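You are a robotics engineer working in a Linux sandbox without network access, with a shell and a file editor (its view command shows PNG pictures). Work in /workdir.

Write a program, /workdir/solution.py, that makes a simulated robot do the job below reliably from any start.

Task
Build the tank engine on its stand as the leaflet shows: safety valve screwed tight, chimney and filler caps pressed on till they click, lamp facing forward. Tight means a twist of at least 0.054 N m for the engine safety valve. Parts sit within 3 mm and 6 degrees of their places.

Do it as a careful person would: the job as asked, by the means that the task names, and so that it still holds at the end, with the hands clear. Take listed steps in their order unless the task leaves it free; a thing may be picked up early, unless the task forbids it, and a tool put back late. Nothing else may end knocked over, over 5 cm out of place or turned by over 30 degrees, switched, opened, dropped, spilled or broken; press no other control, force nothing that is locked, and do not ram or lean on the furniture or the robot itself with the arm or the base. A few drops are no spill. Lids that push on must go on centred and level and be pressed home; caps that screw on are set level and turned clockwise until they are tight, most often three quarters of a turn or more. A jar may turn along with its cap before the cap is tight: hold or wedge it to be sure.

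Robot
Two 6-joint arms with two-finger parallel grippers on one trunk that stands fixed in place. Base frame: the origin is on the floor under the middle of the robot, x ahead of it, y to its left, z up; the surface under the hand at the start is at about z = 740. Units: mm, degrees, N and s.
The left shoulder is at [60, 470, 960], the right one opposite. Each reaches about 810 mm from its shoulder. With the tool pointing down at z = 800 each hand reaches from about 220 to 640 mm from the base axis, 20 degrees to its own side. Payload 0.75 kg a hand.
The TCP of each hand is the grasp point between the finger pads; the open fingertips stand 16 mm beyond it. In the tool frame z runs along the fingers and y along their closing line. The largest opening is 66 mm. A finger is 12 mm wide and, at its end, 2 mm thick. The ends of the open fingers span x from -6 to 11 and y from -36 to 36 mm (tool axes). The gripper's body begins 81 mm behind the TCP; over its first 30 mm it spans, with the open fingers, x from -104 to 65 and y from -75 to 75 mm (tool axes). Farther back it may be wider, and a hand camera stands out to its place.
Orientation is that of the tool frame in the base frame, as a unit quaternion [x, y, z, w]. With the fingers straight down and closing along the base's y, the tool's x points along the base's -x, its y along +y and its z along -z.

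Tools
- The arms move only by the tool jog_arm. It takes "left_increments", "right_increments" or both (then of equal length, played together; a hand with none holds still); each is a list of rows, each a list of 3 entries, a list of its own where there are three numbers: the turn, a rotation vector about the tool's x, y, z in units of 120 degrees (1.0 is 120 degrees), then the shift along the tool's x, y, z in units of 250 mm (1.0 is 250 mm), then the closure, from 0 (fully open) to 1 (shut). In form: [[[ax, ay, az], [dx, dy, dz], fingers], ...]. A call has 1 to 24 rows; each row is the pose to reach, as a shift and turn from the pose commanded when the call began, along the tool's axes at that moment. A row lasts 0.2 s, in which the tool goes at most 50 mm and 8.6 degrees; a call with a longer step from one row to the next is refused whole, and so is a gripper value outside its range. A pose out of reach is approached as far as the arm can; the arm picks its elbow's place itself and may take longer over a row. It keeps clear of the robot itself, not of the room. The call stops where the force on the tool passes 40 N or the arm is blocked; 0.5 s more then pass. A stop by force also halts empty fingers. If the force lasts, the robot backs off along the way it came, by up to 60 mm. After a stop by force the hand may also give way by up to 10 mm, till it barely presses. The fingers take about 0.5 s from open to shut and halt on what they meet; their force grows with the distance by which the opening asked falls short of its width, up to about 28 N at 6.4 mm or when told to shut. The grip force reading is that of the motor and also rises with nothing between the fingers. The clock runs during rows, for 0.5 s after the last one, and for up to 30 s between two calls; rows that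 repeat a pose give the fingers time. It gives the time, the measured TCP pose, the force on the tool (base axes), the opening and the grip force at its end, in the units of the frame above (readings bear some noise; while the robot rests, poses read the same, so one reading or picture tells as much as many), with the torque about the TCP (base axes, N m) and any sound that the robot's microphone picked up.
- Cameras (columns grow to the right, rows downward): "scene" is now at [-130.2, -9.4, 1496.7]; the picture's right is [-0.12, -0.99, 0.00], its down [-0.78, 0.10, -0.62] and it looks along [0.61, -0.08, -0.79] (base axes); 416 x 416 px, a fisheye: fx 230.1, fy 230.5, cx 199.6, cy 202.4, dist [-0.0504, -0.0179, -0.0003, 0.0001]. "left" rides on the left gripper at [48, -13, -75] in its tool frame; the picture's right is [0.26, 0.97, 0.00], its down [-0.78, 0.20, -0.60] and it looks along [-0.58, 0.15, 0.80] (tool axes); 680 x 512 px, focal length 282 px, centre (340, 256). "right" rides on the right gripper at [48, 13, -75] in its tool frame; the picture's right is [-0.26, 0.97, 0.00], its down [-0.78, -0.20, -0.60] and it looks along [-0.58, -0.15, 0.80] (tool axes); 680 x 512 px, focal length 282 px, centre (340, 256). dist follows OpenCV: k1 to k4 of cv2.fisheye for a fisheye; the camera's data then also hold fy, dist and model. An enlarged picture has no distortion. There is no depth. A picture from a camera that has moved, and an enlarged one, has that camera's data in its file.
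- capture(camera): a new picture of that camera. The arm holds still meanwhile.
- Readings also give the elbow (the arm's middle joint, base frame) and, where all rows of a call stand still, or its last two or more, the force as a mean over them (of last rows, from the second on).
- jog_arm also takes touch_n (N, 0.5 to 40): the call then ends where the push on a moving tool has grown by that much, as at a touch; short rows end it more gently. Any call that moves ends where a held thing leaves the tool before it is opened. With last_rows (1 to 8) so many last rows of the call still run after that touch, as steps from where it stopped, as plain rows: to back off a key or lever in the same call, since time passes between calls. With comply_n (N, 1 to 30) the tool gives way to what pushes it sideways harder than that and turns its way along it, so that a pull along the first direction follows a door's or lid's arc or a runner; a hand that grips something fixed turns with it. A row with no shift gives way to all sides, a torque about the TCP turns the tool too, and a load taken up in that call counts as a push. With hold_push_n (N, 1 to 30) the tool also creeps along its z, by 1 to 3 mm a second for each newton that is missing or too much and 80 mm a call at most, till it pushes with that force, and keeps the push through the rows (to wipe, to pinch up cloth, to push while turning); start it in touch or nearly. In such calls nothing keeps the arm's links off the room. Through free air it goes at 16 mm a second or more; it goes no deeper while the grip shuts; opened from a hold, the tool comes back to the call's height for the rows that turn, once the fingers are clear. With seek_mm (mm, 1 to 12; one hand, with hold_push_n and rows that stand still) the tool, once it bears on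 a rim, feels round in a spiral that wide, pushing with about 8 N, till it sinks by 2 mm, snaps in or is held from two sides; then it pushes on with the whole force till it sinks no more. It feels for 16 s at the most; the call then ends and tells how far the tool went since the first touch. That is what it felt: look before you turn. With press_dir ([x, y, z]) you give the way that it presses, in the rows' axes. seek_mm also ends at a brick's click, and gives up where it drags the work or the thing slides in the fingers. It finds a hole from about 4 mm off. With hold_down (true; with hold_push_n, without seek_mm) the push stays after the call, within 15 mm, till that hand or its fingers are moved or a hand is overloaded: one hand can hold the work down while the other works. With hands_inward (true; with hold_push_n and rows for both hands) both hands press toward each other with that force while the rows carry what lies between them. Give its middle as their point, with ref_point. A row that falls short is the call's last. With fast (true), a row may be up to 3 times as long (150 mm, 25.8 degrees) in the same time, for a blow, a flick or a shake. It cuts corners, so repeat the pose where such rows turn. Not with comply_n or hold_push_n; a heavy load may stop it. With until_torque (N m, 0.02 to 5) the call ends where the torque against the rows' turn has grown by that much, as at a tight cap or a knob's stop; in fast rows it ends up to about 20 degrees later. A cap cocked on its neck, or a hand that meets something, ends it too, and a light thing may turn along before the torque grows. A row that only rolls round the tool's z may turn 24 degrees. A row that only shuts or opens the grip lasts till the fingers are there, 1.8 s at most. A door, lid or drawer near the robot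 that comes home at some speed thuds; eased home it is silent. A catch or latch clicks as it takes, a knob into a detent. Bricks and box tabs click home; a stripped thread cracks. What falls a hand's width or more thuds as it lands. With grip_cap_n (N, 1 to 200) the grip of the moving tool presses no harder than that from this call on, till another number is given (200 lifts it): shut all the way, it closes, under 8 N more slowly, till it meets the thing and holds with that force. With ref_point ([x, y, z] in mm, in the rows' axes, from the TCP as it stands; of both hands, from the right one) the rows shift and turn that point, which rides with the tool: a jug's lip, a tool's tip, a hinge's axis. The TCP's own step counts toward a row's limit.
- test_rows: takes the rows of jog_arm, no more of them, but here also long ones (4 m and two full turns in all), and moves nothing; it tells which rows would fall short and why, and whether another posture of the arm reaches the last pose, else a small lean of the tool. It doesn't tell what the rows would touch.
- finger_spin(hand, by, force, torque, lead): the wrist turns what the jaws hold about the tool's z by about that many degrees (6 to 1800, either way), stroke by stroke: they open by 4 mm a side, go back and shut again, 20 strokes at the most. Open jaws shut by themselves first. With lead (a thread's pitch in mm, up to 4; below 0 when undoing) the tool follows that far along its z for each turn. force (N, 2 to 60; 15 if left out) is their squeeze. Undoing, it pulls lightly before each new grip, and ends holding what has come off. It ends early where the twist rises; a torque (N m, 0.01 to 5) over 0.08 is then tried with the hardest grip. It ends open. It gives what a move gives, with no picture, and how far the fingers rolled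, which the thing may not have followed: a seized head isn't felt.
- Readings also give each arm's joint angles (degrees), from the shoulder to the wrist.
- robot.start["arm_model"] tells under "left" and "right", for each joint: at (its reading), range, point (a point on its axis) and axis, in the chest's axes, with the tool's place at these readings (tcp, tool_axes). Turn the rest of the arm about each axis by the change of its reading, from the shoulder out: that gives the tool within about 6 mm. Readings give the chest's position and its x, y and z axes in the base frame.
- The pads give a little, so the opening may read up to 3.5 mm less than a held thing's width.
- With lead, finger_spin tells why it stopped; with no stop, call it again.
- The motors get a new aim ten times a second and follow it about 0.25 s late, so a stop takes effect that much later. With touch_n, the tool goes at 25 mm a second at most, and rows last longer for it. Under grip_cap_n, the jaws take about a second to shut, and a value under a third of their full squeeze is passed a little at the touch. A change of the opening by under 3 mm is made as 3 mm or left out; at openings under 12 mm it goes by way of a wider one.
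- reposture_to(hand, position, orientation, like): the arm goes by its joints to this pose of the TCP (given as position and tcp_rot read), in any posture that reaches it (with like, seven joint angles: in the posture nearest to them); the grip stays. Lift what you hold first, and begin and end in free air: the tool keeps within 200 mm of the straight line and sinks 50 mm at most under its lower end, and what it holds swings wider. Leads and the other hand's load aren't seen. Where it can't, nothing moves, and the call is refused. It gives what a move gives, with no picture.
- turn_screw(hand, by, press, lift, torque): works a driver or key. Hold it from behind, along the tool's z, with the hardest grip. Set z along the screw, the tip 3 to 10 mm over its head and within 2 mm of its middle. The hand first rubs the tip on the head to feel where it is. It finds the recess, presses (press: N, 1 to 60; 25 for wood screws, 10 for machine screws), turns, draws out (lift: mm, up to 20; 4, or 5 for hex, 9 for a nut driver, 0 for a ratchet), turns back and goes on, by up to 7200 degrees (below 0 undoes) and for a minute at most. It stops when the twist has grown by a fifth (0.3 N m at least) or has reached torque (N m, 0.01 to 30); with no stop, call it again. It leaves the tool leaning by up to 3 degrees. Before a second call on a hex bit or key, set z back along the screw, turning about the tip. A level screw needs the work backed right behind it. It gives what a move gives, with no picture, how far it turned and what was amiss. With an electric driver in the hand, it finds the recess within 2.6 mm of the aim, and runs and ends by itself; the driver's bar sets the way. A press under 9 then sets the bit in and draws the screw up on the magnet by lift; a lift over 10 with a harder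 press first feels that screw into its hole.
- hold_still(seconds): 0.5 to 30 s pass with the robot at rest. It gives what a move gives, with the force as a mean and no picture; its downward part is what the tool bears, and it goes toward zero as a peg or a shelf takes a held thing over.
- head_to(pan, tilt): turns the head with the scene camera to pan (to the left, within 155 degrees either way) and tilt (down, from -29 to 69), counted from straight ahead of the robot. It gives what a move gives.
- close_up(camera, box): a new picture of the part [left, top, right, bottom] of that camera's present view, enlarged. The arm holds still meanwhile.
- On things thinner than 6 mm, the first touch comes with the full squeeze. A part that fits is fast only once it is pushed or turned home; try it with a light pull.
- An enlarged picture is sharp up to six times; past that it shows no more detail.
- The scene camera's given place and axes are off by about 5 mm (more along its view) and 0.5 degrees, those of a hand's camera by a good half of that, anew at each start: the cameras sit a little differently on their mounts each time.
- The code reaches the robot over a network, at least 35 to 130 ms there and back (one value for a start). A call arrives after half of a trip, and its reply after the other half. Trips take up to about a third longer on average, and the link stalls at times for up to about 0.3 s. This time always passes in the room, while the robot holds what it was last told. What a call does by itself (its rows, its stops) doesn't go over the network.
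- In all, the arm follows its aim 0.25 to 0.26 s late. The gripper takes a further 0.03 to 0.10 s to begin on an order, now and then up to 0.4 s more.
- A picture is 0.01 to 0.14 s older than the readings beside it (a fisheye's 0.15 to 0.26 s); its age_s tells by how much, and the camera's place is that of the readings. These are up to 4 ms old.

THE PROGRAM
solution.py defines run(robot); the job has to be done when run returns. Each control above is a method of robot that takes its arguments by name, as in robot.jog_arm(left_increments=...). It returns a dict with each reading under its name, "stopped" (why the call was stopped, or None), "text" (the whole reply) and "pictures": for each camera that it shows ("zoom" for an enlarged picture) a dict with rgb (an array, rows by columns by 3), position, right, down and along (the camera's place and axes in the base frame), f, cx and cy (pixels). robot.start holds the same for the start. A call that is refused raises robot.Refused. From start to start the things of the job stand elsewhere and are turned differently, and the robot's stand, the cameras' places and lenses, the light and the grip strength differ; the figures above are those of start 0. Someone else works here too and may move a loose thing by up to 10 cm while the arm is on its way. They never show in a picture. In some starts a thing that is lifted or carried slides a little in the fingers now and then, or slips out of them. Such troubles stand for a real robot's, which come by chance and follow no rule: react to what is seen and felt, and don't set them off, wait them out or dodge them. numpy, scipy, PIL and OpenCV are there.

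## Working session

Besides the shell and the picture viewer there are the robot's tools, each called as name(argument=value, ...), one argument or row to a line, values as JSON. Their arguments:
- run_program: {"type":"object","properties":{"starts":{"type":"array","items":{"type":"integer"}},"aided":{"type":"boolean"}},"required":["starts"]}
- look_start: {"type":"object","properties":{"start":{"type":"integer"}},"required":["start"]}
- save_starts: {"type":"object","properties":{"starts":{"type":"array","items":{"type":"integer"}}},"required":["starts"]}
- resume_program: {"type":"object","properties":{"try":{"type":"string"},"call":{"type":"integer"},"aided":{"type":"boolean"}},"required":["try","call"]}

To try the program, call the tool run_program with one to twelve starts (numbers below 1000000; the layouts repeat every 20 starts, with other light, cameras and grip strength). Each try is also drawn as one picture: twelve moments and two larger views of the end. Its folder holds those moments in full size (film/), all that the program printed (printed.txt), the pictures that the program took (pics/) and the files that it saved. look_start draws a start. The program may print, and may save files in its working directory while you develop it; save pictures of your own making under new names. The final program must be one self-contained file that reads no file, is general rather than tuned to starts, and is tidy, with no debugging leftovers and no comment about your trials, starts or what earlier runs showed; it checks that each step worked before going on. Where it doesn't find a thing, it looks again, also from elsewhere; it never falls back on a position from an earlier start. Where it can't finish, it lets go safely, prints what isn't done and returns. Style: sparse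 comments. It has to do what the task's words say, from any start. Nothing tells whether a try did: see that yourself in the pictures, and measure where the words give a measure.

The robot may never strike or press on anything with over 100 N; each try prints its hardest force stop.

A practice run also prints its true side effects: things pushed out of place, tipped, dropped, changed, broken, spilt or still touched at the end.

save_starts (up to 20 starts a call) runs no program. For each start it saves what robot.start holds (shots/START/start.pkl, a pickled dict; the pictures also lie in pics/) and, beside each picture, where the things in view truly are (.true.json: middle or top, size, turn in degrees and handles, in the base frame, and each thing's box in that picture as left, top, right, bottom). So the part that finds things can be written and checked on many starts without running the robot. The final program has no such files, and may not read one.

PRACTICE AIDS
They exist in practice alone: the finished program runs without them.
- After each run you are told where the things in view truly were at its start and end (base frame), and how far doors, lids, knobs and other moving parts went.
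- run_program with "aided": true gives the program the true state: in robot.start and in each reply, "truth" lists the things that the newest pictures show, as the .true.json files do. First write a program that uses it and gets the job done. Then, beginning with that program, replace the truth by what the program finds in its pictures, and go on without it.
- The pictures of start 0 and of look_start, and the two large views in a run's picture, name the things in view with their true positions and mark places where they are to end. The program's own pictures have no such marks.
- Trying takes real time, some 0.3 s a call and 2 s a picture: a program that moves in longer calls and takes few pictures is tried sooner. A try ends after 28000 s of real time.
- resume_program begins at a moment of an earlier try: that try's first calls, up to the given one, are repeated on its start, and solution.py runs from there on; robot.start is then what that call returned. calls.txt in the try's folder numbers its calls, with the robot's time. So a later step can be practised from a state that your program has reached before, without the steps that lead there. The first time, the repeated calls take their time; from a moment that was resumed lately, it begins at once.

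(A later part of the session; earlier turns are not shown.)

```bash
cd /workdir; cat src/d_vision.py
```

```text
from c_models import *


# ---------------------------------------------------------------- pictures

TONE_AXES = np.array([[0.3, 0.5, 0.2], [1.5, -1.5, 0], [0.75, 0.75, -1.5]], np.float32)
BOARD_RGB, TABLE_RGB = np.float32([150, 156, 138]), np.float32([208, 178, 127])
# Each paint is a mixture of Gaussians in tone: weight, mean and the lower triangle of the covariance's root.
PAINTS = {
    WOOD: [(0.88, 5.25, 0.21, 0.54, 0.13, -0.01, 0.04, -0.02, 0.03, 0.05),
           (0.12, 4.59, 0.3, 0.69, 0.22, 0, 0.04, 0.01, 0.05, 0.07)],
    BOARD: [(0.97, 5.1, -0.05, 0.14, 0.13, 0, 0.02, 0, 0, 0.03),
            (0.03, 4.36, -0.04, 0.15, 0.35, -0.01, 0.04, 0.01, 0.01, 0.04)],
    SLATE: [(1, 4.98, -0.03, -0.02, 0.21, 0.01, 0.03, 0, 0.01, 0.04)],
    PAPER: [(1, 5.4, 0.03, 0.08, 0.18, 0, 0.04, 0, 0.02, 0.05)],
    YELLOW: [(1, 4.88, 0.34, 1.78, 0.24, -0.04, 0.04, 0.02, 0.04, 0.2)],
    GREEN: [(0.67, 4.46, -0.76, 0.19, 0.27, 0.03, 0.19, -0.03, 0, 0.05),
            (0.33, 4.18, -0.51, 0.36, 0.25, 0.05, 0.19, 0.07, 0.07, 0.09)],
    BLACK: [(0.58, 4.34, 0.02, 0.05, 0.32, 0, 0.03, -0.01, 0, 0.04),
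            (0.27, 3.82, 0.01, 0.13, 0.29, 0.03, 0.07, 0.02, 0.03, 0.06),
            (0.15, 3.94, 0.16, 0.34, 0.24, 0.03, 0.07, 0.05, 0.1, 0.07)],
    RED: [(0.88, 4.06, 1.27, 0.85, 0.15, 0.03, 0.28, 0.02, 0.14, 0.05),
          (0.12, 4.51, 0.97, 0.71, 0.41, -0.21, 0.3, -0.23, 0.16, 0.06)],
    BLUE: [(1, 4.47, -0.61, -0.96, 0.19, -0.02, 0.13, 0, 0.11, 0.05)],
    BRASS: [(0.65, 4.93, 0.26, 1.14, 0.17, 0.01, 0.05, -0.04, 0.03, 0.07),
            (0.19, 5.36, 0.13, 0.68, 0.19, -0.06, 0.05, -0.22, 0.15, 0.12),
            (0.16, 4.73, 0.43, 1.45, 0.17, 0, 0.06, 0.02, 0.08, 0.08)],
    COPPER: [(0.76, 4.85, 0.57, 0.89, 0.24, -0.08, 0.09, -0.12, 0.08, 0.07),
             (0.24, 4.38, 0.52, 0.98, 0.23, -0.03, 0.16, 0, 0.03, 0.13)],
    STEEL: [(0.73, 5.03, 0, 0.05, 0.35, 0.01, 0.03, 0, 0.03, 0.06),
            (0.27, 4.87, 0.06, 0.26, 0.15, 0.03, 0.1, 0.04, 0.14, 0.06)],
    WHITE: [(0.89, 5.19, 0.04, 0.16, 0.25, -0.01, 0.03, -0.04, 0.01, 0.04),
            (0.11, 4.97, 0.09, 0.26, 0.16, 0.01, 0.04, 0, 0.04, 0.04)],
    CREAM: [(1, 5.41, 0.05, 0.17, 0.11, 0, 0.03, -0.01, 0.01, 0.04)],
    SPOKES: [(0.78, 4.06, 1.12, 0.76, 0.25, -0.05, 0.23, -0.02, 0.13, 0.06),
             (0.22, 3.79, 0.63, 0.51, 0.2, 0.01, 0.36, 0.01, 0.22, 0.08)],
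}


def tone(rgb):
    """Log brightness and two opponent colours."""
    return np.log(rgb + np.float32(16)) @ TONE_AXES.T


def paint_table():
    """For each paint and each of 64^3 colours, how well they agree, from 0 to 1."""
    tones = tone(np.indices((64, 64, 64), np.float32).reshape(3, -1).T * 4 + 2)
    density = np.zeros((len(PAINTS), len(tones)), np.float32)
    for paint, mixture in PAINTS.items():
        for weight, *numbers in mixture:
            root = np.zeros((3, 3))
            root[np.tril_indices(3)] = numbers[3:]
            far = np.sum(((tones - numbers[:3]) @ np.linalg.inv(root).T) ** 2, 1)
            density[paint] += weight / np.linalg.det(root) * (1 + far / 12) ** -7.5
    density /= density + 0.08 * density.max(0) + 1
    return density


PAINT_TABLE = paint_table()


def shade(rgb):
    r, g, b = np.moveaxis(np.minimum(rgb, 255).astype(np.int32) >> 2, -1, 0)
    return r << 12 | g << 6 | b


def paint_chance(rgb, paint):
    return np.where(paint < 0, 0.5, PAINT_TABLE[paint, shade(rgb)])


class Camera(Body):
    def __init__(self, local, carrier=None):
        super().__init__("camera", None, local, carrier)
        self.balance = np.ones(3, np.float32)


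class View:
    """A pinhole picture, the camera that took it and what else stood in its way."""

    def __init__(self, rgb, f, centre, camera, screens=()):
        self.levels, self.f, self.centre = [rgb], f, np.array(centre, float)
        self.camera, self.screens = camera, list(screens)
        self.size = np.array(rgb.shape[1::-1])

    @property
    def eye(self):
        return self.camera.T[:3, 3]

    def project(self, points):
        T = self.camera.T
        c = (points - T[:3, 3]) @ T[:3, :3]
        return c[..., :2] / np.maximum(c[..., 2:], 1e-3) * self.f + self.centre

    def rays(self, uv):
        flat = (np.asarray(uv, float) - self.centre) / self.f
        return unit(np.insert(flat, 2, 1, -1) @ self.camera.T[:3, :3].T)

    def holds(self, uv, margin=2):
        return np.all((uv > margin) & (uv < self.size - margin), -1)

    def colours(self, uv, step=1.0):
        """Colours at a grid of pixels that lie about a step apart."""
        level = int(np.clip(np.log2(step * 1.2), 0, 4))
        while len(self.levels) <= level:
            self.levels.append(cv2.pyrDown(self.levels[-1]))
        at = ((uv - 0.5) / 2 ** level).astype(np.float32).reshape(len(uv), -1, 2)
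        rgb = cv2.remap(self.levels[level], at, None, cv2.INTER_LINEAR, borderMode=cv2.BORDER_REPLICATE)
        return rgb.reshape(uv.shape[:-1] + (3,)) * self.camera.balance


# ---------------------------------------------------------------- fitting bodies to the edges in pictures

class Edges(namedtuple("Edges", "offsets weights step noise worth")):
    """For each sample of an outline, the likeliest edges across it in a picture."""

    def chances(self, moved, blur):
        width = np.maximum(blur * self.step, 1.3 * self.noise)
        return self.weights * np.exp(-0.5 * ((self.offsets - moved[..., None]) / width[:, None]) ** 2)

    def match(self, moved, blur):
        """The likely offset of each sample's edge, and the belief in it, once the samples have moved."""
        chances = self.chances(moved, blur)
        total = chances.sum(-1)
        return np.sum(chances * self.offsets, -1) / (total + 1e-12), total / (total + 0.06)


class Outline:
    """Even samples of the edges that a body shows to a camera."""

    def __init__(self, body, view, others, count):
        shape, T = body.shape, body.T
        eye = apply(inv(T), view.eye)
        start, run = shape.segments[:, 0], shape.segments[:, 1] - shape.segments[:, 0]
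        facing = np.einsum("nkj,nj->nk", shape.sides, eye - start) > 0
        k = np.flatnonzero(np.where(shape.sharp, facing.any(1), facing[:, 0] != facing[:, 1]))
        k = k[view.holds(view.project(apply(T, start[k] + run[k] / 2)))]
        ray = start[k] - eye
        length = np.cumsum(norm(np.cross(run[k], ray)) / np.sum(ray * ray, 1))
        total = length[-1] if len(k) else 0
        count = min(count, int(total * view.f / 2))
        place = (np.arange(count) + 0.5) / max(count, 1) * total
        i = np.searchsorted(length, place)
        k, share = k[i], 1 - (length[i] - place) / np.diff(length, prepend=0)[i]
        points = start[k] + run[k] * share[:, None] + shape.inset[k]
        across = unit(np.cross(run[k], points - eye))
        across *= np.where(np.einsum("nkj,nj->n", shape.sides[k], across) < 0, -1, 1)[:, None]
        distance = norm(points - eye)
        both = points - shape.inset[k] + across * np.array([-0.1, 0.1])[:, None, None]
        hit, face = (x.reshape(2, -1) for x in shape.cast(eye, both.reshape(-1, 3)))
        paints = np.where(face < 0, -1, shape.face_paints[face])
        behind = (hit[1] - 1) * distance
        flush = np.sum(shape.face_normals[face[0]] * shape.face_normals[face[1]], 1) > 0.75
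        seam = flush & (paints[0] == paints[1]) & (behind < 1.5)
        keep = np.flatnonzero((behind > -1) & (face[0] >= 0) & ~seam)
        points = apply(T, points[keep])
        hit, paint = first_hit(view.eye, apply(T, both[1, keep]), others)
        beyond = (hit - 1) * distance[keep]
        outer = np.where(beyond < behind[keep], paint, paints[1, keep])
        clear = (beyond > -1) & view.holds(view.project(points), 3)
        keep = keep[clear]
        self.body, self.view, self.segment, self.share = body, view, k[keep], share[keep]
        self.points, self.across, self.distance = points[clear], across[keep] @ T[:3, :3].T, distance[keep]
        self.inner, self.outer = paints[0, keep], outer[clear]
        self.spacing = total / max(count, 1) * self.distance

    def search(self, reach):
        """Looks across each sample for the three likeliest edges: their offsets (mm) and weights."""
        view, n = self.view, len(self.points)
        uv = view.project(self.points)
        sideways = view.project(self.points + 0.1 * self.across) * 10 - uv * 10
        tangent = unit(np.cross(self.across, self.points - view.eye))
        lengthways = view.project(self.points + 0.1 * tangent) * 10 - uv * 10
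        pixel = 1 / norm(sideways)
        step = np.maximum(reach * self.distance / np.median(self.distance) / 10, 0.7 * pixel)
        grid = (uv[:, None, None] + np.arange(-14, 15)[:, None] * (sideways * step[:, None])[:, None, None]
                + np.array([-1.5, 0, 1.5])[:, None, None] * (lengthways * step[:, None])[:, None, None])
        rgb = view.colours(grid, np.median(step / pixel))
        mean = (rgb[:, 0] + rgb[:, 1] + rgb[:, 2]) / 3
        line = mean @ TONE_AXES.T
        slope = norm(line[:, 4:] + 2 * line[:, 3:-1] - 2 * line[:, 1:-3] - line[:, :-4]) / 3
        skew = norm((rgb[:, 2, 3:-3] - rgb[:, 0, 3:-3]) @ TONE_AXES.T) * 0.8
        before, here, after = slope[:, :-2], slope[:, 1:-1], slope[:, 2:]
        faint = 0.055 * (line[:, :-6, 0] + line[:, 6:, 0] + 40)
        weight = (here > before) * (here >= after) * here ** 2 / (here ** 2 + faint ** 2)
        weight *= (here ** 2 / (here ** 2 + skew ** 2 + 1e-9)) ** 2 * view.holds(grid[:, 1, 3:-3])
        own = paint_chance(mean, self.inner[:, None])
        weight *= (0.2 + 0.8 * own[:, :-6]) * (1 - 0.7 * own[:, 6:] * (self.inner != self.outer)[:, None])
        best = np.arange(n)[:, None], np.argsort(-weight, 1)[:, :3]
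        fine = (before - after)[best] / np.minimum(2 * (before - 2 * here + after)[best], -1e-9)
        self.edges = Edges((best[1] - 11 + np.clip(fine, -1, 1)) * step[:, None], weight[best], step,
                           np.hypot(0.1, np.maximum(0.4 * pixel, 0.3 * step)),
                           np.minimum(self.spacing / 3, 1) * np.minimum(0.7 / pixel, 1) ** 3)
        return self

    def borne_out(self, blur=1.0):
        """The length of the edges that lie where they should."""
        return self.spacing @ self.edges.match(np.zeros(len(self.points)), blur)[1]

    def lever(self, body):
        """How far the samples move across for a shift (mm) and a turn (degrees) of a body."""
        sign = self.body.rides_on(body) - self.view.camera.rides_on(body)
        return sign * np.hstack([self.across, np.radians(np.cross(self.points - body.middle, self.across))])


def leeway(shift_mm, turn_deg, axes=np.eye(3)):
    """Covariance of a pose, from spreads along some axes."""
    basis = np.kron(np.eye(2), axes)
    return basis @ np.diag(np.r_[np.broadcast_to(shift_mm, 3), np.broadcast_to(turn_deg, 3)] ** 2.0) @ basis.T


def offset(body, T):
    """Shift of a body's middle, and its turn, from another pose of it."""
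    return np.r_[body.middle - body.at(T).middle, rotvec(body.T[:3, :3] @ T[:3, :3].T)]


def nudge(body, change):
    body.T = shift(change[:3]) @ turned(body.T, rot(change[3:]), body.middle)


def outlines(views, seen, others, reach, count):
    found = []
    for view in views:
        for body in seen:
            screens = [b for b in (*seen, *others, *view.screens) if b is not body]
            line = Outline(body, view, screens, count)
            if len(line.points) > 5:
                found.append(line.search(reach))
    return found


def fit(views, seen, free, others=(), reaches=(4, 2, 1), count=260, homes=None, guesses=0):
    """Moves the free bodies, each within its leeway, till the edges of the seen ones lie on those in the views.

    Of so many guesses the best are followed up. Returns the covariance of each free body's pose."""
    bodies = list(free)
    homes = {body: body.local for body in bodies} | (homes or {})
    spread = block_diag(*[free[body] for body in bodies])
    prior = np.linalg.inv(spread)
    for reach in reaches:
        lines = outlines(views, seen, others, reach, count)
        if not lines:
            break
        edges = Edges(*[np.concatenate([getattr(line.edges, name) for line in lines]) for name in Edges._fields])
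        lever = np.vstack([np.hstack([line.lever(body) for body in bodies]) for line in lines])
        away = np.concatenate([offset(b, b.carrier.T @ homes[b] if b.carrier else homes[b]) for b in bodies])

        def merit(changes, blur):
            seen_so = np.log(edges.chances(changes @ lever.T, blur).sum(-1) + 0.06) @ edges.worth
            return seen_so - 0.5 * np.sum((changes + away) @ prior * (changes + away), -1)

        changes = np.zeros((1, len(prior)))
        if guesses:
            tries = 1.5 * RANDOM.multivariate_normal(np.zeros(len(prior)), spread, guesses) - away
            changes = np.vstack([changes, tries[np.argsort(-merit(tries, 2.5))[:11]]])
        for blur in (5, 3.5, 2.5, 1.7, 1.2, 0.8, 0.8)[2 if guesses else 0:]:
            offsets, belief = edges.match(changes @ lever.T, blur)
            pulls = lever.T * (belief * edges.worth / (edges.noise ** 2 + (0.5 * blur * edges.step) ** 2))[:, None]
            normals = prior + pulls @ lever
            changes = np.linalg.solve(normals, pulls @ offsets[..., None] - (prior @ away)[:, None])[..., 0]
        best, guesses = np.argmax(merit(changes, 1)), 0
        spread = np.linalg.inv(normals[best])
        for k, body in enumerate(bodies):
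            nudge(body, changes[best, 6 * k:6 * k + 6])
    return {body: spread[6 * k:6 * k + 6, 6 * k:6 * k + 6] for k, body in enumerate(bodies)}


Evidence = namedtuple("Evidence", "total match share")


def evidence(views, body, others):
    """How much speaks for a body at its pose, how well it matches (0 to 1) and how much of it is in sight."""
    points, normals, piece, area = body.shape.skin(1500)
    points, normals, paints = apply(body.T, points), normals @ body.T[:3, :3].T, body.shape.paints[piece]
    total, painted, edged, share = 0.0, np.zeros(2), np.zeros(2), 0.0
    for view in views:
        screens = [b for b in (*others, *view.screens) if b is not body]
        facing = np.sum(normals * unit(view.eye - points), 1)
        i = np.flatnonzero(facing > 0.15)
        i = i[in_sight(view.eye, points[i], [body])]
        hit, behind = first_hit(view.eye, points[i], screens)
        uv = view.project(points[i])
        weight = facing[i] * area * (hit > 1 - 1.5 / norm(points[i] - view.eye)) * view.holds(uv)
        share = max(share, weight.sum() / (facing[i].sum() * area + 1e-9))
        if weight.sum() == 0:
            continue
        rgb = view.colours(uv[:, None])[:, 0]
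        own = paint_chance(rgb, paints[i])
        rare = (np.bincount(paints[i], facing[i]) / facing[i].sum() + 0.03)[paints[i]] ** -0.5
        total += weight * rare @ (own - 0.5 * paint_chance(rgb, behind) - 0.35) / 3
        painted += weight @ own, weight.sum()
        for line in outlines([view], [body], screens, 1.2, 300):
            total += line.borne_out() - 0.4 * line.spacing.sum()
            edged += line.borne_out(), line.spacing.sum()
    return Evidence(total, np.sqrt(painted[0] * edged[0] / (painted[1] * edged[1] + 1e-9)), share)
```

```bash
cd /workdir; cat src/e_search.py
```

```text
from d_vision import *


# ---------------------------------------------------------------- searching pictures for parts

HALF_TURN = about("z", 180)


def sphere(count):
    k = np.arange(count) + 0.5
    z = 1 - 2 * k / count
    return np.stack([np.sqrt(1 - z * z) * np.cos(2.399963 * k), np.sqrt(1 - z * z) * np.sin(2.399963 * k), z], 1)


SIGHTS = sphere(90)


@cache
def hull_corners(shape):
    return shape.corners[ConvexHull(shape.corners).vertices]


@cache
def centre_of_mass(shape):
    points = shape.low + (shape.high - shape.low) * RANDOM.random((20000, 3))
    return points[shape.depth(points, 1) < 0].mean(0)


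@cache
def rests(shape):
    """Turns in which a shape can lie on a level top, and the height of its middle then."""
    hull = ConvexHull(shape.corners)
    normals, drop = hull.equations[:, :3], -hull.equations[:, :3] @ centre_of_mass(shape) - hull.equations[:, 3]
    feet = centre_of_mass(shape) + normals * drop[:, None]
    downs = [-UP]
    for down in normals[(feet @ normals.T + hull.equations[:, 3]).max(1) < 0.05]:
        if angle(np.array(downs), down).min() > 9:
            downs.append(down)
    turns = np.array([swing(down, -UP) for down in downs])
    return turns, -(turns[:, 2] @ (hull_corners(shape) - shape.middle).T).min(1)


@cache
def faces_in_sight(shape, count=64):
    """From each of the SIGHTS, an even choice of the points that show, with area vectors and paints."""
    points, normals, piece, area = shape.skin(900)
    order = np.argsort(shape.paints[piece], kind="stable")
    found = []
    for sight in SIGHTS:
        i = order[normals[order] @ sight > 0.1]
        i = i[shape.cast(sight * 2e3, points[i])[0] > 0.9995]
        sums = np.cumsum(normals[i] @ sight)
        i = i[np.searchsorted(sums, (np.arange(count) + 0.5) / count * sums[-1])]
        vectors = normals[i] / (normals[i] @ sight)[:, None] * sums[-1] * area / count
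        found.append((points[i] - shape.middle - 0.3 * normals[i], vectors, shape.paints[piece[i]]))
    points, vectors, paints = zip(*found)
    return np.float32(points), np.float32(vectors), np.array(paints)


class Canvas:
    """A view as a raster that tells how deep the known things lie and how well they explain its colours."""

    def __init__(self, view, bodies, step):
        self.view, self.step = view, step
        width, height = (view.size / step).astype(int)
        self.uv = (np.stack(np.meshgrid(np.arange(width), np.arange(height)), -1).astype(np.float32) + 0.5) * step
        self.shades = shade(view.colours(self.uv, step * 0.8))
        self.depth = np.full((height, width), 1e4, np.float32)
        self.known = np.full((height, width), 0.7, np.float32)
        for body in (*bodies, *view.screens):
            self.add(body)

    def add(self, body):
        view = self.view
        uv = view.project(apply(body.T, hull_corners(body.shape))) / self.step
        (left, top), (right, bottom) = np.clip([uv.min(0) - 2, uv.max(0) + 3], 0, self.depth.shape[::-1]).astype(int)
        for row in range(top, bottom if right > left else top, 64):
            band = np.s_[row:min(row + 64, bottom), left:right]
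            rays = view.rays(self.uv[band])
            hit, paint = (x.reshape(rays.shape[:2]) for x in first_hit(view.eye, view.eye + rays.reshape(-1, 3), [body]))
            nearer = hit < self.depth[band]
            least = 1 if body in view.screens else 0.6 * (body.kind in KIT)
            known = np.maximum(PAINT_TABLE[paint, self.shades[band]], least) * nearer
            self.depth[band] = np.minimum(self.depth[band], hit)
            rim = cv2.dilate(known.astype(np.float32), np.ones((3, 3), np.uint8))
            self.known[band] = np.where(nearer, known, np.maximum(self.known[band], rim))

    def score(self, shape, R, middles):
        """For many poses of a shape: the area that it newly explains, less the area that it gets wrong."""
        T = self.view.camera.T
        sights = np.einsum("nji,nj->ni", R, unit(T[:3, 3] - middles))
        points, vectors, paints = (x[np.argmax(sights @ SIGHTS.T, 1)] for x in faces_in_sight(shape))
        c = points @ np.float32(np.swapaxes(R, 1, 2) @ T[:3, :3]) + np.float32((middles - T[:3, 3]) @ T[:3, :3])[:, None]
        u, v = ((c[..., k] / c[..., 2] * (self.view.f / self.step) + self.view.centre[k] / self.step).astype(int)
                for k in range(2))
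        height, width = self.depth.shape
        cell = np.clip(v, 0, height - 1) * width + np.clip(u, 0, width - 1)
        shown = (u >= 0) & (u < width) & (v >= 0) & (v < height) & (self.depth.ravel()[cell] > norm(c) - 12)
        gain = PAINT_TABLE[paints, self.shades.ravel()[cell]] - self.known.ravel()[cell] - 0.15
        return np.sum(np.where(shown, gain, -0.05) * np.maximum(vectors @ np.float32(sights)[..., None], 0)[..., 0], 1)

    def seeds(self, shape, level, allowed, count):
        """Places at a level where most of a shape's colours are unexplained."""
        view = self.view
        share = np.bincount(faces_in_sight(shape)[2].ravel()) / faces_in_sight(shape)[2].size
        gain = np.maximum(PAINT_TABLE[np.flatnonzero(share > 0.08)].max(0)[self.shades] - self.known, 0) ** 2
        size = max(shape.radius * view.f / self.step / np.median(self.depth[self.depth < 1e4]), 3)
        gain = cv2.blur(cv2.blur(gain, (int(size), int(size))), (int(size), int(size)))
        peaks = np.argwhere((gain == cv2.dilate(gain, np.ones((int(size),) * 2, np.uint8))) & (gain > 0.01))
        peaks = peaks[np.argsort(-gain[tuple(peaks.T)])]
        rays = view.rays(self.uv[tuple(peaks.T)])
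        places = view.eye + rays * ((level - view.eye[2]) / np.minimum(rays[:, 2], -1e-3))[:, None]
        return places[allowed(places)][:count]

    def poses_near(self, shape, seed, level, count=3000):
        """The best poses, in different turns, of a shape that lies near the ray through a seed."""
        turns, heights = rests(shape)
        k = RANDOM.integers(len(turns), size=count) * (RANDOM.random(count) < 0.65)
        R = about("z", RANDOM.uniform(0, 360, count)) @ turns[k]
        R[::10] = Rotation.random(len(R[::10]), random_state=RANDOM).as_matrix()
        ray = unit(seed - self.view.eye)
        middles = seed + ray * ((level + heights[k] - seed[2]) / ray[2])[:, None]
        middles[:, :2] += RANDOM.normal(0, 0.22 * shape.radius, (count, 2))
        best = self.distinct(R, self.score(shape, R, middles), 24, 25)
        R, middles = R[best], middles[best]
        for spread in (1, 0.7, 0.5, 0.35, 0.2):
            noise = RANDOM.normal(0, spread, (len(R), 40, 6)) * (np.arange(40) > 0)[:, None]
            R = rot(noise[..., :3] * [6, 6, 16]) @ R[:, None]
            middles = middles[:, None] + noise[..., 3:] * np.array([0.13, 0.13, 0]) * shape.radius
            scores = self.score(shape, R.reshape(-1, 3, 3), middles.reshape(-1, 3)).reshape(len(R), -1)
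            best = np.arange(len(R)), scores.argmax(1)
            R, middles, scores = R[best], middles[best], scores[best]
        return [(scores[i], frame(R[i], middles[i] - R[i] @ shape.middle)) for i in np.argsort(-scores)]

    @staticmethod
    def distinct(R, scores, count, apart):
        order, chosen = np.argsort(-scores)[:600], []
        while len(order) and len(chosen) < count:
            chosen.append(order[0])
            order = order[np.sum(R[order] * R[order[0]], (1, 2)) < 1 + 2 * np.cos(np.radians(apart))]
        return chosen


def gap_below(body, grounds):
    """How far a body stands off what it could lie on."""
    points = apply(body.T, np.vstack([body.shape.skin(1500)[0], hull_corners(body.shape)]))
    return min(ground.shape.depth(apply(inv(ground.T), points), 60).min() for ground in grounds)


def set_down(body, eye, grounds):
    """Slides a body along the line of sight till it touches the ground."""
    ray = unit(body.middle - eye)
    for _ in range(4):
        body.T = shift(ray * np.clip(gap_below(body, grounds) / -ray[2], -25, 25)) @ body.T


def alike(kind, A, B, distance, turn):
    """Whether two poses of a part are near each other, but for its symmetry."""
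    middle = SHAPES[kind].middle
    return norm(apply(A, middle) - apply(B, middle)) < distance and norm(misturn(kind, A, B)) < turn


def misturn(kind, A, B):
    """The least turn from pose A to one that looks like B."""
    return rotvec(nearest_twin(kind, B, A)[:3, :3] @ A[:3, :3].T)


def nearest_twin(kind, T, near):
    """Of the poses of a part that its symmetry makes the same as T, the one most like near."""
    twins = T @ symmetries(kind, 360)
    return twins[np.argmax(np.sum(twins[:, :3, :3] * near[:3, :3], (1, 2)))]


@cache
def symmetries(kind, steps):
    spins = np.arange(steps) * 360 / steps
    if kind == "wheelset":
        return frame(np.vstack([about("y", spins), HALF_TURN @ about("y", spins)]))
    return frame(about("z", spins if kind in ROUND else [0, 180] if kind in TWO_WAY else [0]))


def look_alikes(body):
    """Other turns of a part about its middle that have nearly the same outline."""
    turns = [HALF_TURN, about("x", 180), about("y", 180)]
    if body.kind in ("lamp", "smokebox", "boiler", "toolbox"):
        axis = "z" if body.kind in ("lamp", "smokebox") else "x"
        turns += [about(axis, a) for a in ((45, 90, 135, 225, 270, 315) if body.kind == "lamp" else (90, 270))]
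    poses = [body.T]
    others = [body.T @ turned(np.eye(4), R, body.shape.middle * [body.kind != "lamp", 1, 1]) for R in turns]
    for T in others + [turned(body.T, swing(body.T[:3, 2], UP), body.middle)]:
        if not any(alike(body.kind, T, other, 5, 10) for other in poses):
            poses.append(T)
    return poses[1:]


def likelihood(body, others):
    """A factor on the evidence for a pose: lower where it would fall over, higher where it stands upright."""
    points = apply(body.T, np.vstack([body.shape.skin(1500)[0], hull_corners(body.shape)]))
    near = [other for other in others if norm(other.middle - body.middle) < other.shape.radius + body.shape.radius]
    feet = points[np.min([other.shape.depth(apply(inv(other.T), points), 4) for other in near], 0) < 2, :2]
    feet -= apply(body.T, centre_of_mass(body.shape))[:2]
    overhang = -(feet @ about("z", np.arange(0, 360, 15))[:, :2, 0].T).max(0).min() if len(feet) else 10
    return (1.12 if body.T[2, 2] > 0.99 and body.kind != "wheelset" else 1) - np.clip(0.03 * (overhang - 1), 0, 0.25)


def polish(view, body, others, grounds):
    """Fits a part to a view, lying flat if it nearly does; returns the evidence for it, and the part."""
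    for reaches in ((0.07 * body.shape.radius + 2.5, 2.5), (2, 1.2)):
        ups = rests(body.shape)[0][:, 2] @ body.T[:3, :3].T
        up = ups[np.argmax(ups[:, 2])]
        level = body.at(turned(body.T, swing(up, UP), body.middle))
        flat = angle(up, UP) < (12 if reaches[0] > 2 else 3)
        body.T = level.T if flat else body.T
        set_down(body, view.eye, grounds)
        across = swing(UP, unit(body.middle - view.eye))
        fit([view], [body], {body: block_diag(leeway([4, 4, 1], 1, across)[:3, :3], np.diag([9, 9, 64]) * (1 if flat else 3))},
            others, reaches, 120)
    found = evidence([view], body, others)
    return found._replace(total=found.total * likelihood(body, others) ** np.sign(found.total)), body


def ranked(found):
    """The distinct ones of some finds, the likeliest first."""
    best = []
    for proof, body in sorted(found, key=lambda f: -f[0].total):
        if not any(alike(body.kind, body.T, other.T, 5, 15) for _, other in best):
            best.append((proof, body))
    return best


def search(canvas, kind, others, grounds, allowed, seeds=5):
    """The likeliest places of a part in a picture, each with the evidence for it."""
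    shape, level = SHAPES[kind], grounds[0].T[2, 3] - 4
    poses = [pose for seed in canvas.seeds(shape, level + 0.4 * min(shape.high - shape.low), allowed, seeds)
             for pose in canvas.poses_near(shape, seed, level)]
    poses.sort(key=lambda pose: -pose[0])
    tried, found = [], []
    for score, T in poses:
        crowded = sum(norm(T[:3, 3] - t[:3, 3]) < 2 * shape.radius for t in tried) > 4
        if len(tried) < 9 and score > 0.4 * max(poses[0][0], 0) and not crowded and not any(alike(kind, T, t, 10, 25) for t in tried):
            tried.append(T)
            found.append(polish(canvas.view, Body(kind, shape, T), others, grounds))
    if found:
        found += [polish(canvas.view, Body(kind, shape, T), others, grounds) for T in look_alikes(ranked(found)[0][1])]
    return ranked(found)


def mosaic(tiles, camera, f, low, high):
    """Enlarged pictures of one camera, joined on the part of its image plane from low to high."""
    size = np.ceil((high - low) * f).astype(int)
    rgb, best = np.empty((size[1], size[0], 3), np.uint8), np.zeros(size[::-1], np.uint8)
    rgb[:] = TABLE_RGB
    whole = View(rgb, f, -low * f, camera)
    for tile in tiles:
        corners = np.array([(0, 0), (1, 0), (1, 1), (0, 1)]) * tile.size
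        H = cv2.getPerspectiveTransform(np.float32(corners - 0.5), np.float32(whole.project(whole.eye + tile.rays(corners)) - 0.5))
        inside = np.minimum.outer(*[np.minimum(np.arange(n), np.arange(n)[::-1]) for n in tile.size[::-1]])
        inside = cv2.warpPerspective(np.uint8(np.minimum(inside, 255)), H, size)
        better = inside > np.maximum(best, 1)
        rgb[better], best[better] = cv2.warpPerspective(tile.levels[0], H, size, flags=cv2.INTER_CUBIC)[better], inside[better]
    return whole


def find_bench(view, level):
    """The board with its stand; the camera's colours and its tilt are set by them."""
    camera = view.camera
    grid = np.stack(np.meshgrid(np.arange(150, 950, 4.0), np.arange(-800, 800, 4.0), level, indexing="ij"), -1)[:, :, 0]
    uv = view.project(grid)
    rgb = view.colours(uv, 4)
    tones = tone(rgb)
    wood = view.holds(uv) & (np.abs(tones[..., 1] - 0.24) < 0.2) & (np.abs(tones[..., 2] - 0.58) < 0.25) & (tones[..., 0] > 4.6)
    if wood.sum() < 500:
        return None
    camera.balance *= TABLE_RGB / np.median(rgb[wood], 0)
    shades = shade(view.colours(uv, 4))
    board, slate = (np.float32(PAINT_TABLE[paint][shades] * view.holds(uv)) for paint in (BOARD, SLATE))
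    points, normals, piece, _ = SHAPES["bench"].skin(3000)
    points, piece = points[normals[:, 2] > 0.9], piece[normals[:, 2] > 0.9]
    found = []
    for yaw in (*range(75, 106, 3), *range(255, 286, 3)):
        cells = np.round((points @ about("z", yaw).T)[:, :2] / 4).astype(int) + 110
        total = 0
        for chance, paint, weight in ((board, BOARD, 1), (slate, SLATE, 3)):
            kernel = np.zeros((221, 221), np.float32)
            np.add.at(kernel, tuple(cells[SHAPES["bench"].paints[piece] == paint].T), weight)
            total = total + cv2.filter2D(chance, -1, kernel, borderType=cv2.BORDER_CONSTANT)
        found.append((total.max(), frame(about("z", yaw), grid.reshape(-1, 3)[total.argmax()])))
    bench = Body("bench", SHAPES["bench"], max(found, key=lambda f: f[0])[1])
    fit([view], [bench], {bench: leeway([20, 20, 0.01], [0.01, 0.01, 3])}, reaches=(25, 12), count=400)
    fit([view], [bench], {bench: leeway([20, 20, 2], [0.01, 0.01, 1]), camera: leeway(5, 0.5)},
        reaches=(8, 4, 2, 1, 1), count=900)
    balance_by_board(view, bench, [])
    return bench if evidence([view], bench, []).match > 0.5 else None


def balance_by_board(view, bench, others):
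    points, _, piece, _ = bench.shape.skin(3000)
    points = apply(bench.T, points[(piece == 0) & (points[:, 2] > -0.1)])
    uv = view.project(points)
    uv = uv[view.holds(uv) & in_sight(view.eye, points, [bench, *others, *view.screens])]
    if len(uv) > 30:
        view.camera.balance *= BOARD_RGB / np.median(view.colours(uv[:, None], 3)[:, 0], 0)


def find_leaflet(canvas, bench):
    shape, count = SHAPES["leaflet"], 6000
    T = bench.T @ frame(about("z", RANDOM.normal(-90, 10, count)), RANDOM.normal([0, -210, -9], [60, 40, 0], (count, 3)))
    best = np.argsort(-canvas.score(shape, T[:, :3, :3], T[:, :3, :3] @ shape.middle + T[:, :3, 3]))[:6]
    found = [Body("leaflet", shape, pose) for pose in T[best]]
    for leaflet in found:
        fit([canvas.view], [leaflet], {leaflet: leeway([20, 20, 0.01], [0.01, 0.01, 5])}, reaches=(30, 15, 6, 3))
    return max(found, key=lambda leaflet: evidence([canvas.view], leaflet, [bench]).total)
```

```bash
cd /workdir; cat src/f_arm.py
```

```text
from e_search import *


# ---------------------------------------------------------------- an arm: what it reads, where it truly is, how to move it

OPEN = 66.0
# Spreads of what makes the readings untrue: the shoulder's pose, the joints' zeros, the tool's mount and a local rest.
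ERRORS = np.r_[[7] * 3, [0.6] * 3, 0.7, 1, 1, 2.5, 2.5, 2.5, [1.5] * 3, [0.5] * 3, [0.35] * 3, [0.1] * 3]
SAG, PLAY = np.array([0, 0.15, 0.09, 0, 0, 0]), np.array([0.14, 0.6, 0.4, 0.12, 0.22, 0.15])
PLAY_UNDER_LOAD = np.array([0, 0.06, 0, 0, 0, 0])
NEGLIGIBLE, RUN_UP = np.array([0.04, 0.06, 0.08, 0.15, 0.12, 0.2]), np.array([0.22, 0.15, 0.5])
STIFFNESS = np.array([240, 240, 240, 120, 120, 120])
ELBOW_PACE = (20, 35, 50, 65), (0.8, 2, 5, 20)


class Setback(Exception):
    """A step that didn't work out and may be tried again."""


def six(v):
    return frame(rot(v[..., 3:]), v[..., :3])


def offsets(hand, q, side, payload):
    """How far the joints' commands have to run ahead: by their sag and, on the side that they move to, their friction."""
    T, axes, points = chain(hand, q)

    def torques(mass, at, last=5):
        return 9.81e-3 * mass * np.sum(axes * np.cross(at[..., None, :] - points, UP), -1) * (np.arange(6) <= last)

    own = (torques(1.2, points[..., 1:3, :].mean(-2), 1) + torques(1, points[..., 2:4, :].mean(-2), 2)
           + torques(1, points[..., 3, :] + 80 * T[..., :3, 2]))
    return SAG * own + np.degrees(torques(payload, T[..., :3, 3]) / STIFFNESS) + side * (PLAY + PLAY_UNDER_LOAD * np.abs(own))


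def between(a, b, count):
    return a + np.multiply.outer(np.arange(1, count + 1) / count, b - a)


def straight(A, B, count):
    change = between(np.zeros(6), np.r_[B[:3, 3] - A[:3, 3], rotvec(B[:3, :3] @ A[:3, :3].T)], count)
    return frame(rot(change[:, 3:]) @ A[:3, :3], A[:3, 3] + change[:, :3])


def pose_of(picture):
    axes = np.array([picture[name] for name in ("right", "down", "along")]).T
    return frame(Rotation.from_matrix(axes).as_matrix(), picture["position"])


def view_of(picture, camera, screens=()):
    return View(picture["rgb"], picture["f"], (picture["cx"], picture["cy"]), camera, screens)


class Arm:
    """Poses are true ones, in the frame of the bench as seen; joint angles are as read."""

    def __init__(self, robot, hand):
        self.robot, self.hand = robot, hand
        self.tool = Body("palm", SHAPES["palm"], np.eye(4))
        self.camera, self.camera_fits = Camera(camera_mount(hand), self.tool), []
        self.fingers = [Body("finger", SHAPES[name], np.eye(4), self.tool) for name in ("finger", "other finger")]
        self.errors, self.spread = np.zeros(len(ERRORS)), np.diag(ERRORS ** 2)
        self.opening, self.load, self.q, self.picture = OPEN, None, None, None
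        self.read(robot.start)
        self.command, self.intent, self.side, self.trim = forward(hand, self.q), self.q, np.ones(6), np.zeros(6)
        self.in_step = False

    def read(self, reply):
        hand = self.hand
        q = np.array(reply[hand + "_joint angles"])[[0, 1, 3, 4, 5, 6]] * MIRROR[hand]
        T, J, weights = forward(hand, q), jacobian(hand, q), np.array([1.5, 1.5, 1.5, 0.3, 0.3, 0.3])
        rest = np.r_[reply[hand + "_position"] - T[:3, 3],
                     rotvec(Rotation.from_quat(reply[hand + "_tcp_rot"]).as_matrix() @ T[:3, :3].T)]
        q += np.linalg.solve(np.eye(6) + J.T * weights @ J, J.T * weights @ rest)
        if self.q is not None:
            kept = np.r_[np.ones(18), np.full(6, np.exp(-norm(q - self.q) / 25))]
            self.errors *= kept
            self.spread = self.spread * np.outer(kept, kept) + np.diag((1 - kept ** 2) * ERRORS ** 2)
        self.reply, self.q, self.width = reply, q, reply[hand + "_width"]
        self.tool.T = self.pose(q)
        for finger, side in zip(self.fingers, SIDES):
            finger.local = shift(0, side * self.width / 2, 0)

    def ends(self, errors):
        base = shift(SHOULDER[self.hand]) @ six(errors[..., :6]) @ shift(-SHOULDER[self.hand])
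        return base, six(errors[..., 12:18] + errors[..., 18:])

    def pose(self, q, errors=None):
        errors = self.errors if errors is None else errors
        base, mount = self.ends(errors)
        return base @ forward(self.hand, q + errors[..., 6:12]) @ mount

    def joints(self, T):
        base, mount = self.ends(self.errors)
        return joints_for(self.hand, inv(base) @ T @ inv(mount)) - self.errors[6:12]

    def sensitivity(self):
        here = self.tool.at(self.pose(self.q))
        return np.array([offset(self.tool.at(T), here.T) for T in self.pose(self.q, self.errors + np.eye(24) / 100)]).T * 100

    def doubt(self):
        H = self.sensitivity()
        return H @ self.spread @ H.T

    def learn(self, spread):
        """Takes the tool's pose, as just fitted to a picture with that covariance, into the errors."""
        H, seen = self.sensitivity(), self.tool.at(self.tool.T)
        before = H @ self.spread @ H.T
        gain = self.spread @ H.T @ np.linalg.inv(before)
        for _ in range(2):
            self.errors += gain @ offset(seen, self.pose(self.q))
        self.spread -= gain @ (before - spread) @ gain.T
        self.tool.T = self.pose(self.q)

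    def within_reach(self, T):
        """Poses drawn in, level, as far as the wrist needs."""
        base, mount = self.ends(self.errors)
        wrist = (inv(base) @ T @ inv(mount) @ [0, 0, -WRIST, 1])[..., :3] - SHOULDER[self.hand]
        excess = norm(wrist[..., :2]) - np.sqrt(np.maximum(594 ** 2 - wrist[..., 2] ** 2, 0))
        return frame(p=-unit(wrist * [1, 1, 0]) * np.maximum(excess, 0)[..., None]) @ T

    def jog(self, poses, **options):
        """Commands poses, a row each; more rows where the elbow is nearly straight, as its friction reads as a force there."""
        poses = np.vstack([self.command[None], poses])
        elbow = joints_for(self.hand, poses)[:, 2]
        counts = np.abs(np.diff(elbow)) // np.interp(np.minimum(elbow[:-1], elbow[1:]), *ELBOW_PACE) + 1
        poses = np.vstack([straight(A, B, int(count)) for A, B, count in zip(poses, poses[1:], counts)])
        for chunk in np.array_split(poses, -(-len(poses) // 24)):
            rows = [[(rotvec(D[:3, :3]) / 120).tolist(), (D[:3, 3] / 250).tolist(), 1 - self.opening / OPEN]
                    for D in inv(self.command) @ chunk]
            self.read(self.robot.jog_arm(**{self.hand + "_increments": rows}, **options))
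            self.command = chunk[-1]
            if self.reply["stopped"] or "out of reach" in self.reply["text"]:
                self.command, self.intent, self.in_step = forward(self.hand, self.q), self.q, False
                raise Setback(f"the {self.hand} arm stopped: {self.reply['stopped'] or 'out of reach'}")

    @property
    def payload(self):
        return WEIGHTS.get(self.load.kind, 0.02) if self.load else 0

    def follow(self, path, pace=45.0):
        """Runs along a fine path of joint angles at so many mm a row."""
        held, side = [self.intent], [self.side]
        for q in path:
            side.append(np.where((q - held[-1]) * side[-1] < -NEGLIGIBLE, -side[-1], side[-1]))
            held.append(np.where((q - held[-1]) * side[-1] > 0, q, held[-1]))
        held, side = np.array(held), np.array(side)
        self.trim *= np.exp(-(norm(held[-1] - held[0]) / 30) ** 2)
        aims = held + self.trim + offsets(self.hand, held, side, self.payload)
        aims[0] = joints_for(self.hand, self.command)
        steps = forward(self.hand, aims)
        steps = inv(steps[:-1]) @ steps[1:]
        travel = norm(np.diff(forward(self.hand, held)[:, :3, 3], axis=0))
        rows = np.max([norm(steps[:, :3, 3]) / 44, norm(rotvec(steps[:, :3, :3])) / 7.8, travel / pace], 0)
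        rows = np.r_[0, np.cumsum(rows + 1e-6)]
        marks = np.r_[between(0, max(rows[-1] - 0.3, 0.7 * rows[-1]), int(rows[-1]) + 1), rows[-1], rows[-1]]
        self.intent, self.side = held[-1], side[-1]
        self.jog(forward(self.hand, np.stack([np.interp(marks, rows, column) for column in aims.T], 1)))

    def line(self, *poses):
        """The joint path of straight moves through poses."""
        path, last = [], self.pose(self.intent)
        for T in poses:
            count = int(max(norm(T[:3, 3] - last[:3, 3]), norm(rotvec(T[:3, :3] @ last[:3, :3].T))) / 1.5) + 3
            path.append(self.joints(straight(last, T, count)))
            last = T
        return np.vstack(path)

    def move(self, *poses, **options):
        self.follow(self.line(*poses), **options)

    def creep(self, T, point, pace=5.0, beyond=0):
        """Shifts the tool, without turning, till a point of it is where a pose has it; small turns come in jumps."""
        step = apply(T, point) - apply(self.tool.T, point) + beyond
        count = int(min(norm(step) / pace, 20)) + 1
        self.jog(frame(p=np.vstack([between(np.zeros(3), step, count), step])) @ self.command)
        self.intent = self.q

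    def settle(self, T, way, points, tolerance, tries=3):
        """Goes to a pose till points of the tool lie within a tolerance across a way, along which it can then go on
        without any joint turning back."""
        q, point = self.joints(T), points.mean(0)
        onward = self.joints(shift(7 * way) @ T) - q
        side = np.where(np.abs(onward) > 0.02, np.sign(onward), self.side)[:3]
        onward = np.r_[onward[:3] + side * RUN_UP, 0, 0, 0]
        run_up = chain(self.hand, q)[2][3] - chain(self.hand, q - onward)[2][3]
        for _ in range(tries):
            self.move(shift(-1.5 * run_up) @ T, shift(-0.6 * run_up) @ T, pace=10)
            lag = apply(shift(-0.6 * run_up) @ T, point) - apply(self.tool.T, point)
            self.creep(T, point)
            miss = apply(T, points) - apply(self.tool.T, points)
            if norm(np.cross(miss, way)).max() < tolerance:
                break
            twist = rotvec(T[:3, :3] @ self.tool.T[:3, :3].T) @ way
            twist *= norm(np.cross(miss - miss.mean(0), way)).max() > 0.7 * tolerance
            self.trim += self.joints(shift(lag) @ turned(T, rot(0.8 * twist * way), apply(T, point))) - q
        return norm(np.cross(miss, way)).max()

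    def press(self, force, steps=6):
        """Leans on what the tool touches with a force that grows to that given, then eases off; True at a click."""
        rest = joints_for(self.hand, self.command)
        lever = np.degrees(jacobian(self.hand, self.q)[:3].T @ force) / 1000
        lean = np.degrees(lever / STIFFNESS)
        for share in between(0.25, 1, steps):
            self.jog(forward(self.hand, rest + [[share], [share]] * lean))
            clicked = "click" in self.reply["text"]
            if clicked:
                break
        self.jog(forward(self.hand, rest + [[share / 2], [0], [0]] * lean))
        self.intent = self.q
        return clicked

    def grip(self, opening, **options):
        self.opening = float(np.clip(opening, 0, OPEN))
        self.jog(np.array([self.command] * 2), **options)

    def get_in_step(self):
        """Commands the present posture anew, in free air, after which the commanded pose is known."""
        q = self.q + offsets(self.hand, self.q, 0, self.payload)
        self.command = forward(self.hand, q)
        self.read(self.robot.reposture_to(hand=self.hand, position=self.command[:3, 3].tolist(),
                                          orientation=Rotation.from_matrix(self.command[:3, :3]).as_quat().tolist(),
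                                          like=np.insert(q * MIRROR[self.hand], 2, 0).tolist()))
        self.intent, self.trim, self.in_step = self.q, np.zeros(6), True

    def view(self):
        self.picture = self.robot.capture(camera=self.hand)["pictures"][self.hand]
        return view_of(self.picture, self.camera, self.fingers)

    def close_up(self, view, body, margin=12):
        """An enlarged view of a body in the last picture, or that picture where the body is large in it."""
        uv = view.project(apply(body.T, hull_corners(body.shape)))
        size = max(1.25 * np.ptp(uv, axis=0).max() + 2 * margin, 100)
        if size > 330:
            return view
        corner = np.clip((uv.min(0) + uv.max(0) - size) / 2, 0, view.size - size)
        zoom = self.robot.close_up(camera=self.hand, box=np.r_[corner, corner + size].astype(int).tolist())["pictures"]["zoom"]
        camera = Camera(frame((inv(pose_of(self.picture)) @ pose_of(zoom))[:3, :3]), self.camera)
        camera.balance = self.camera.balance
        return view_of(zoom, camera, self.fingers)

    def find_fingers(self, view):
        """Fits the camera's place on the tool to the fingers in a view of it."""
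        camera, given = Camera(self.camera.local), camera_mount(self.hand)
        fit([View(view.levels[0], view.f, view.centre, camera)], [finger.at(finger.local) for finger in self.fingers],
            {camera: leeway(2.4, 0.3)}, (), (5, 2.5, 1.2, 0.8), homes={camera: given})
        self.camera_fits.append(offset(camera, given))
        camera.local = given
        nudge(camera, np.median(self.camera_fits, 0))
        self.camera.local = camera.local
```

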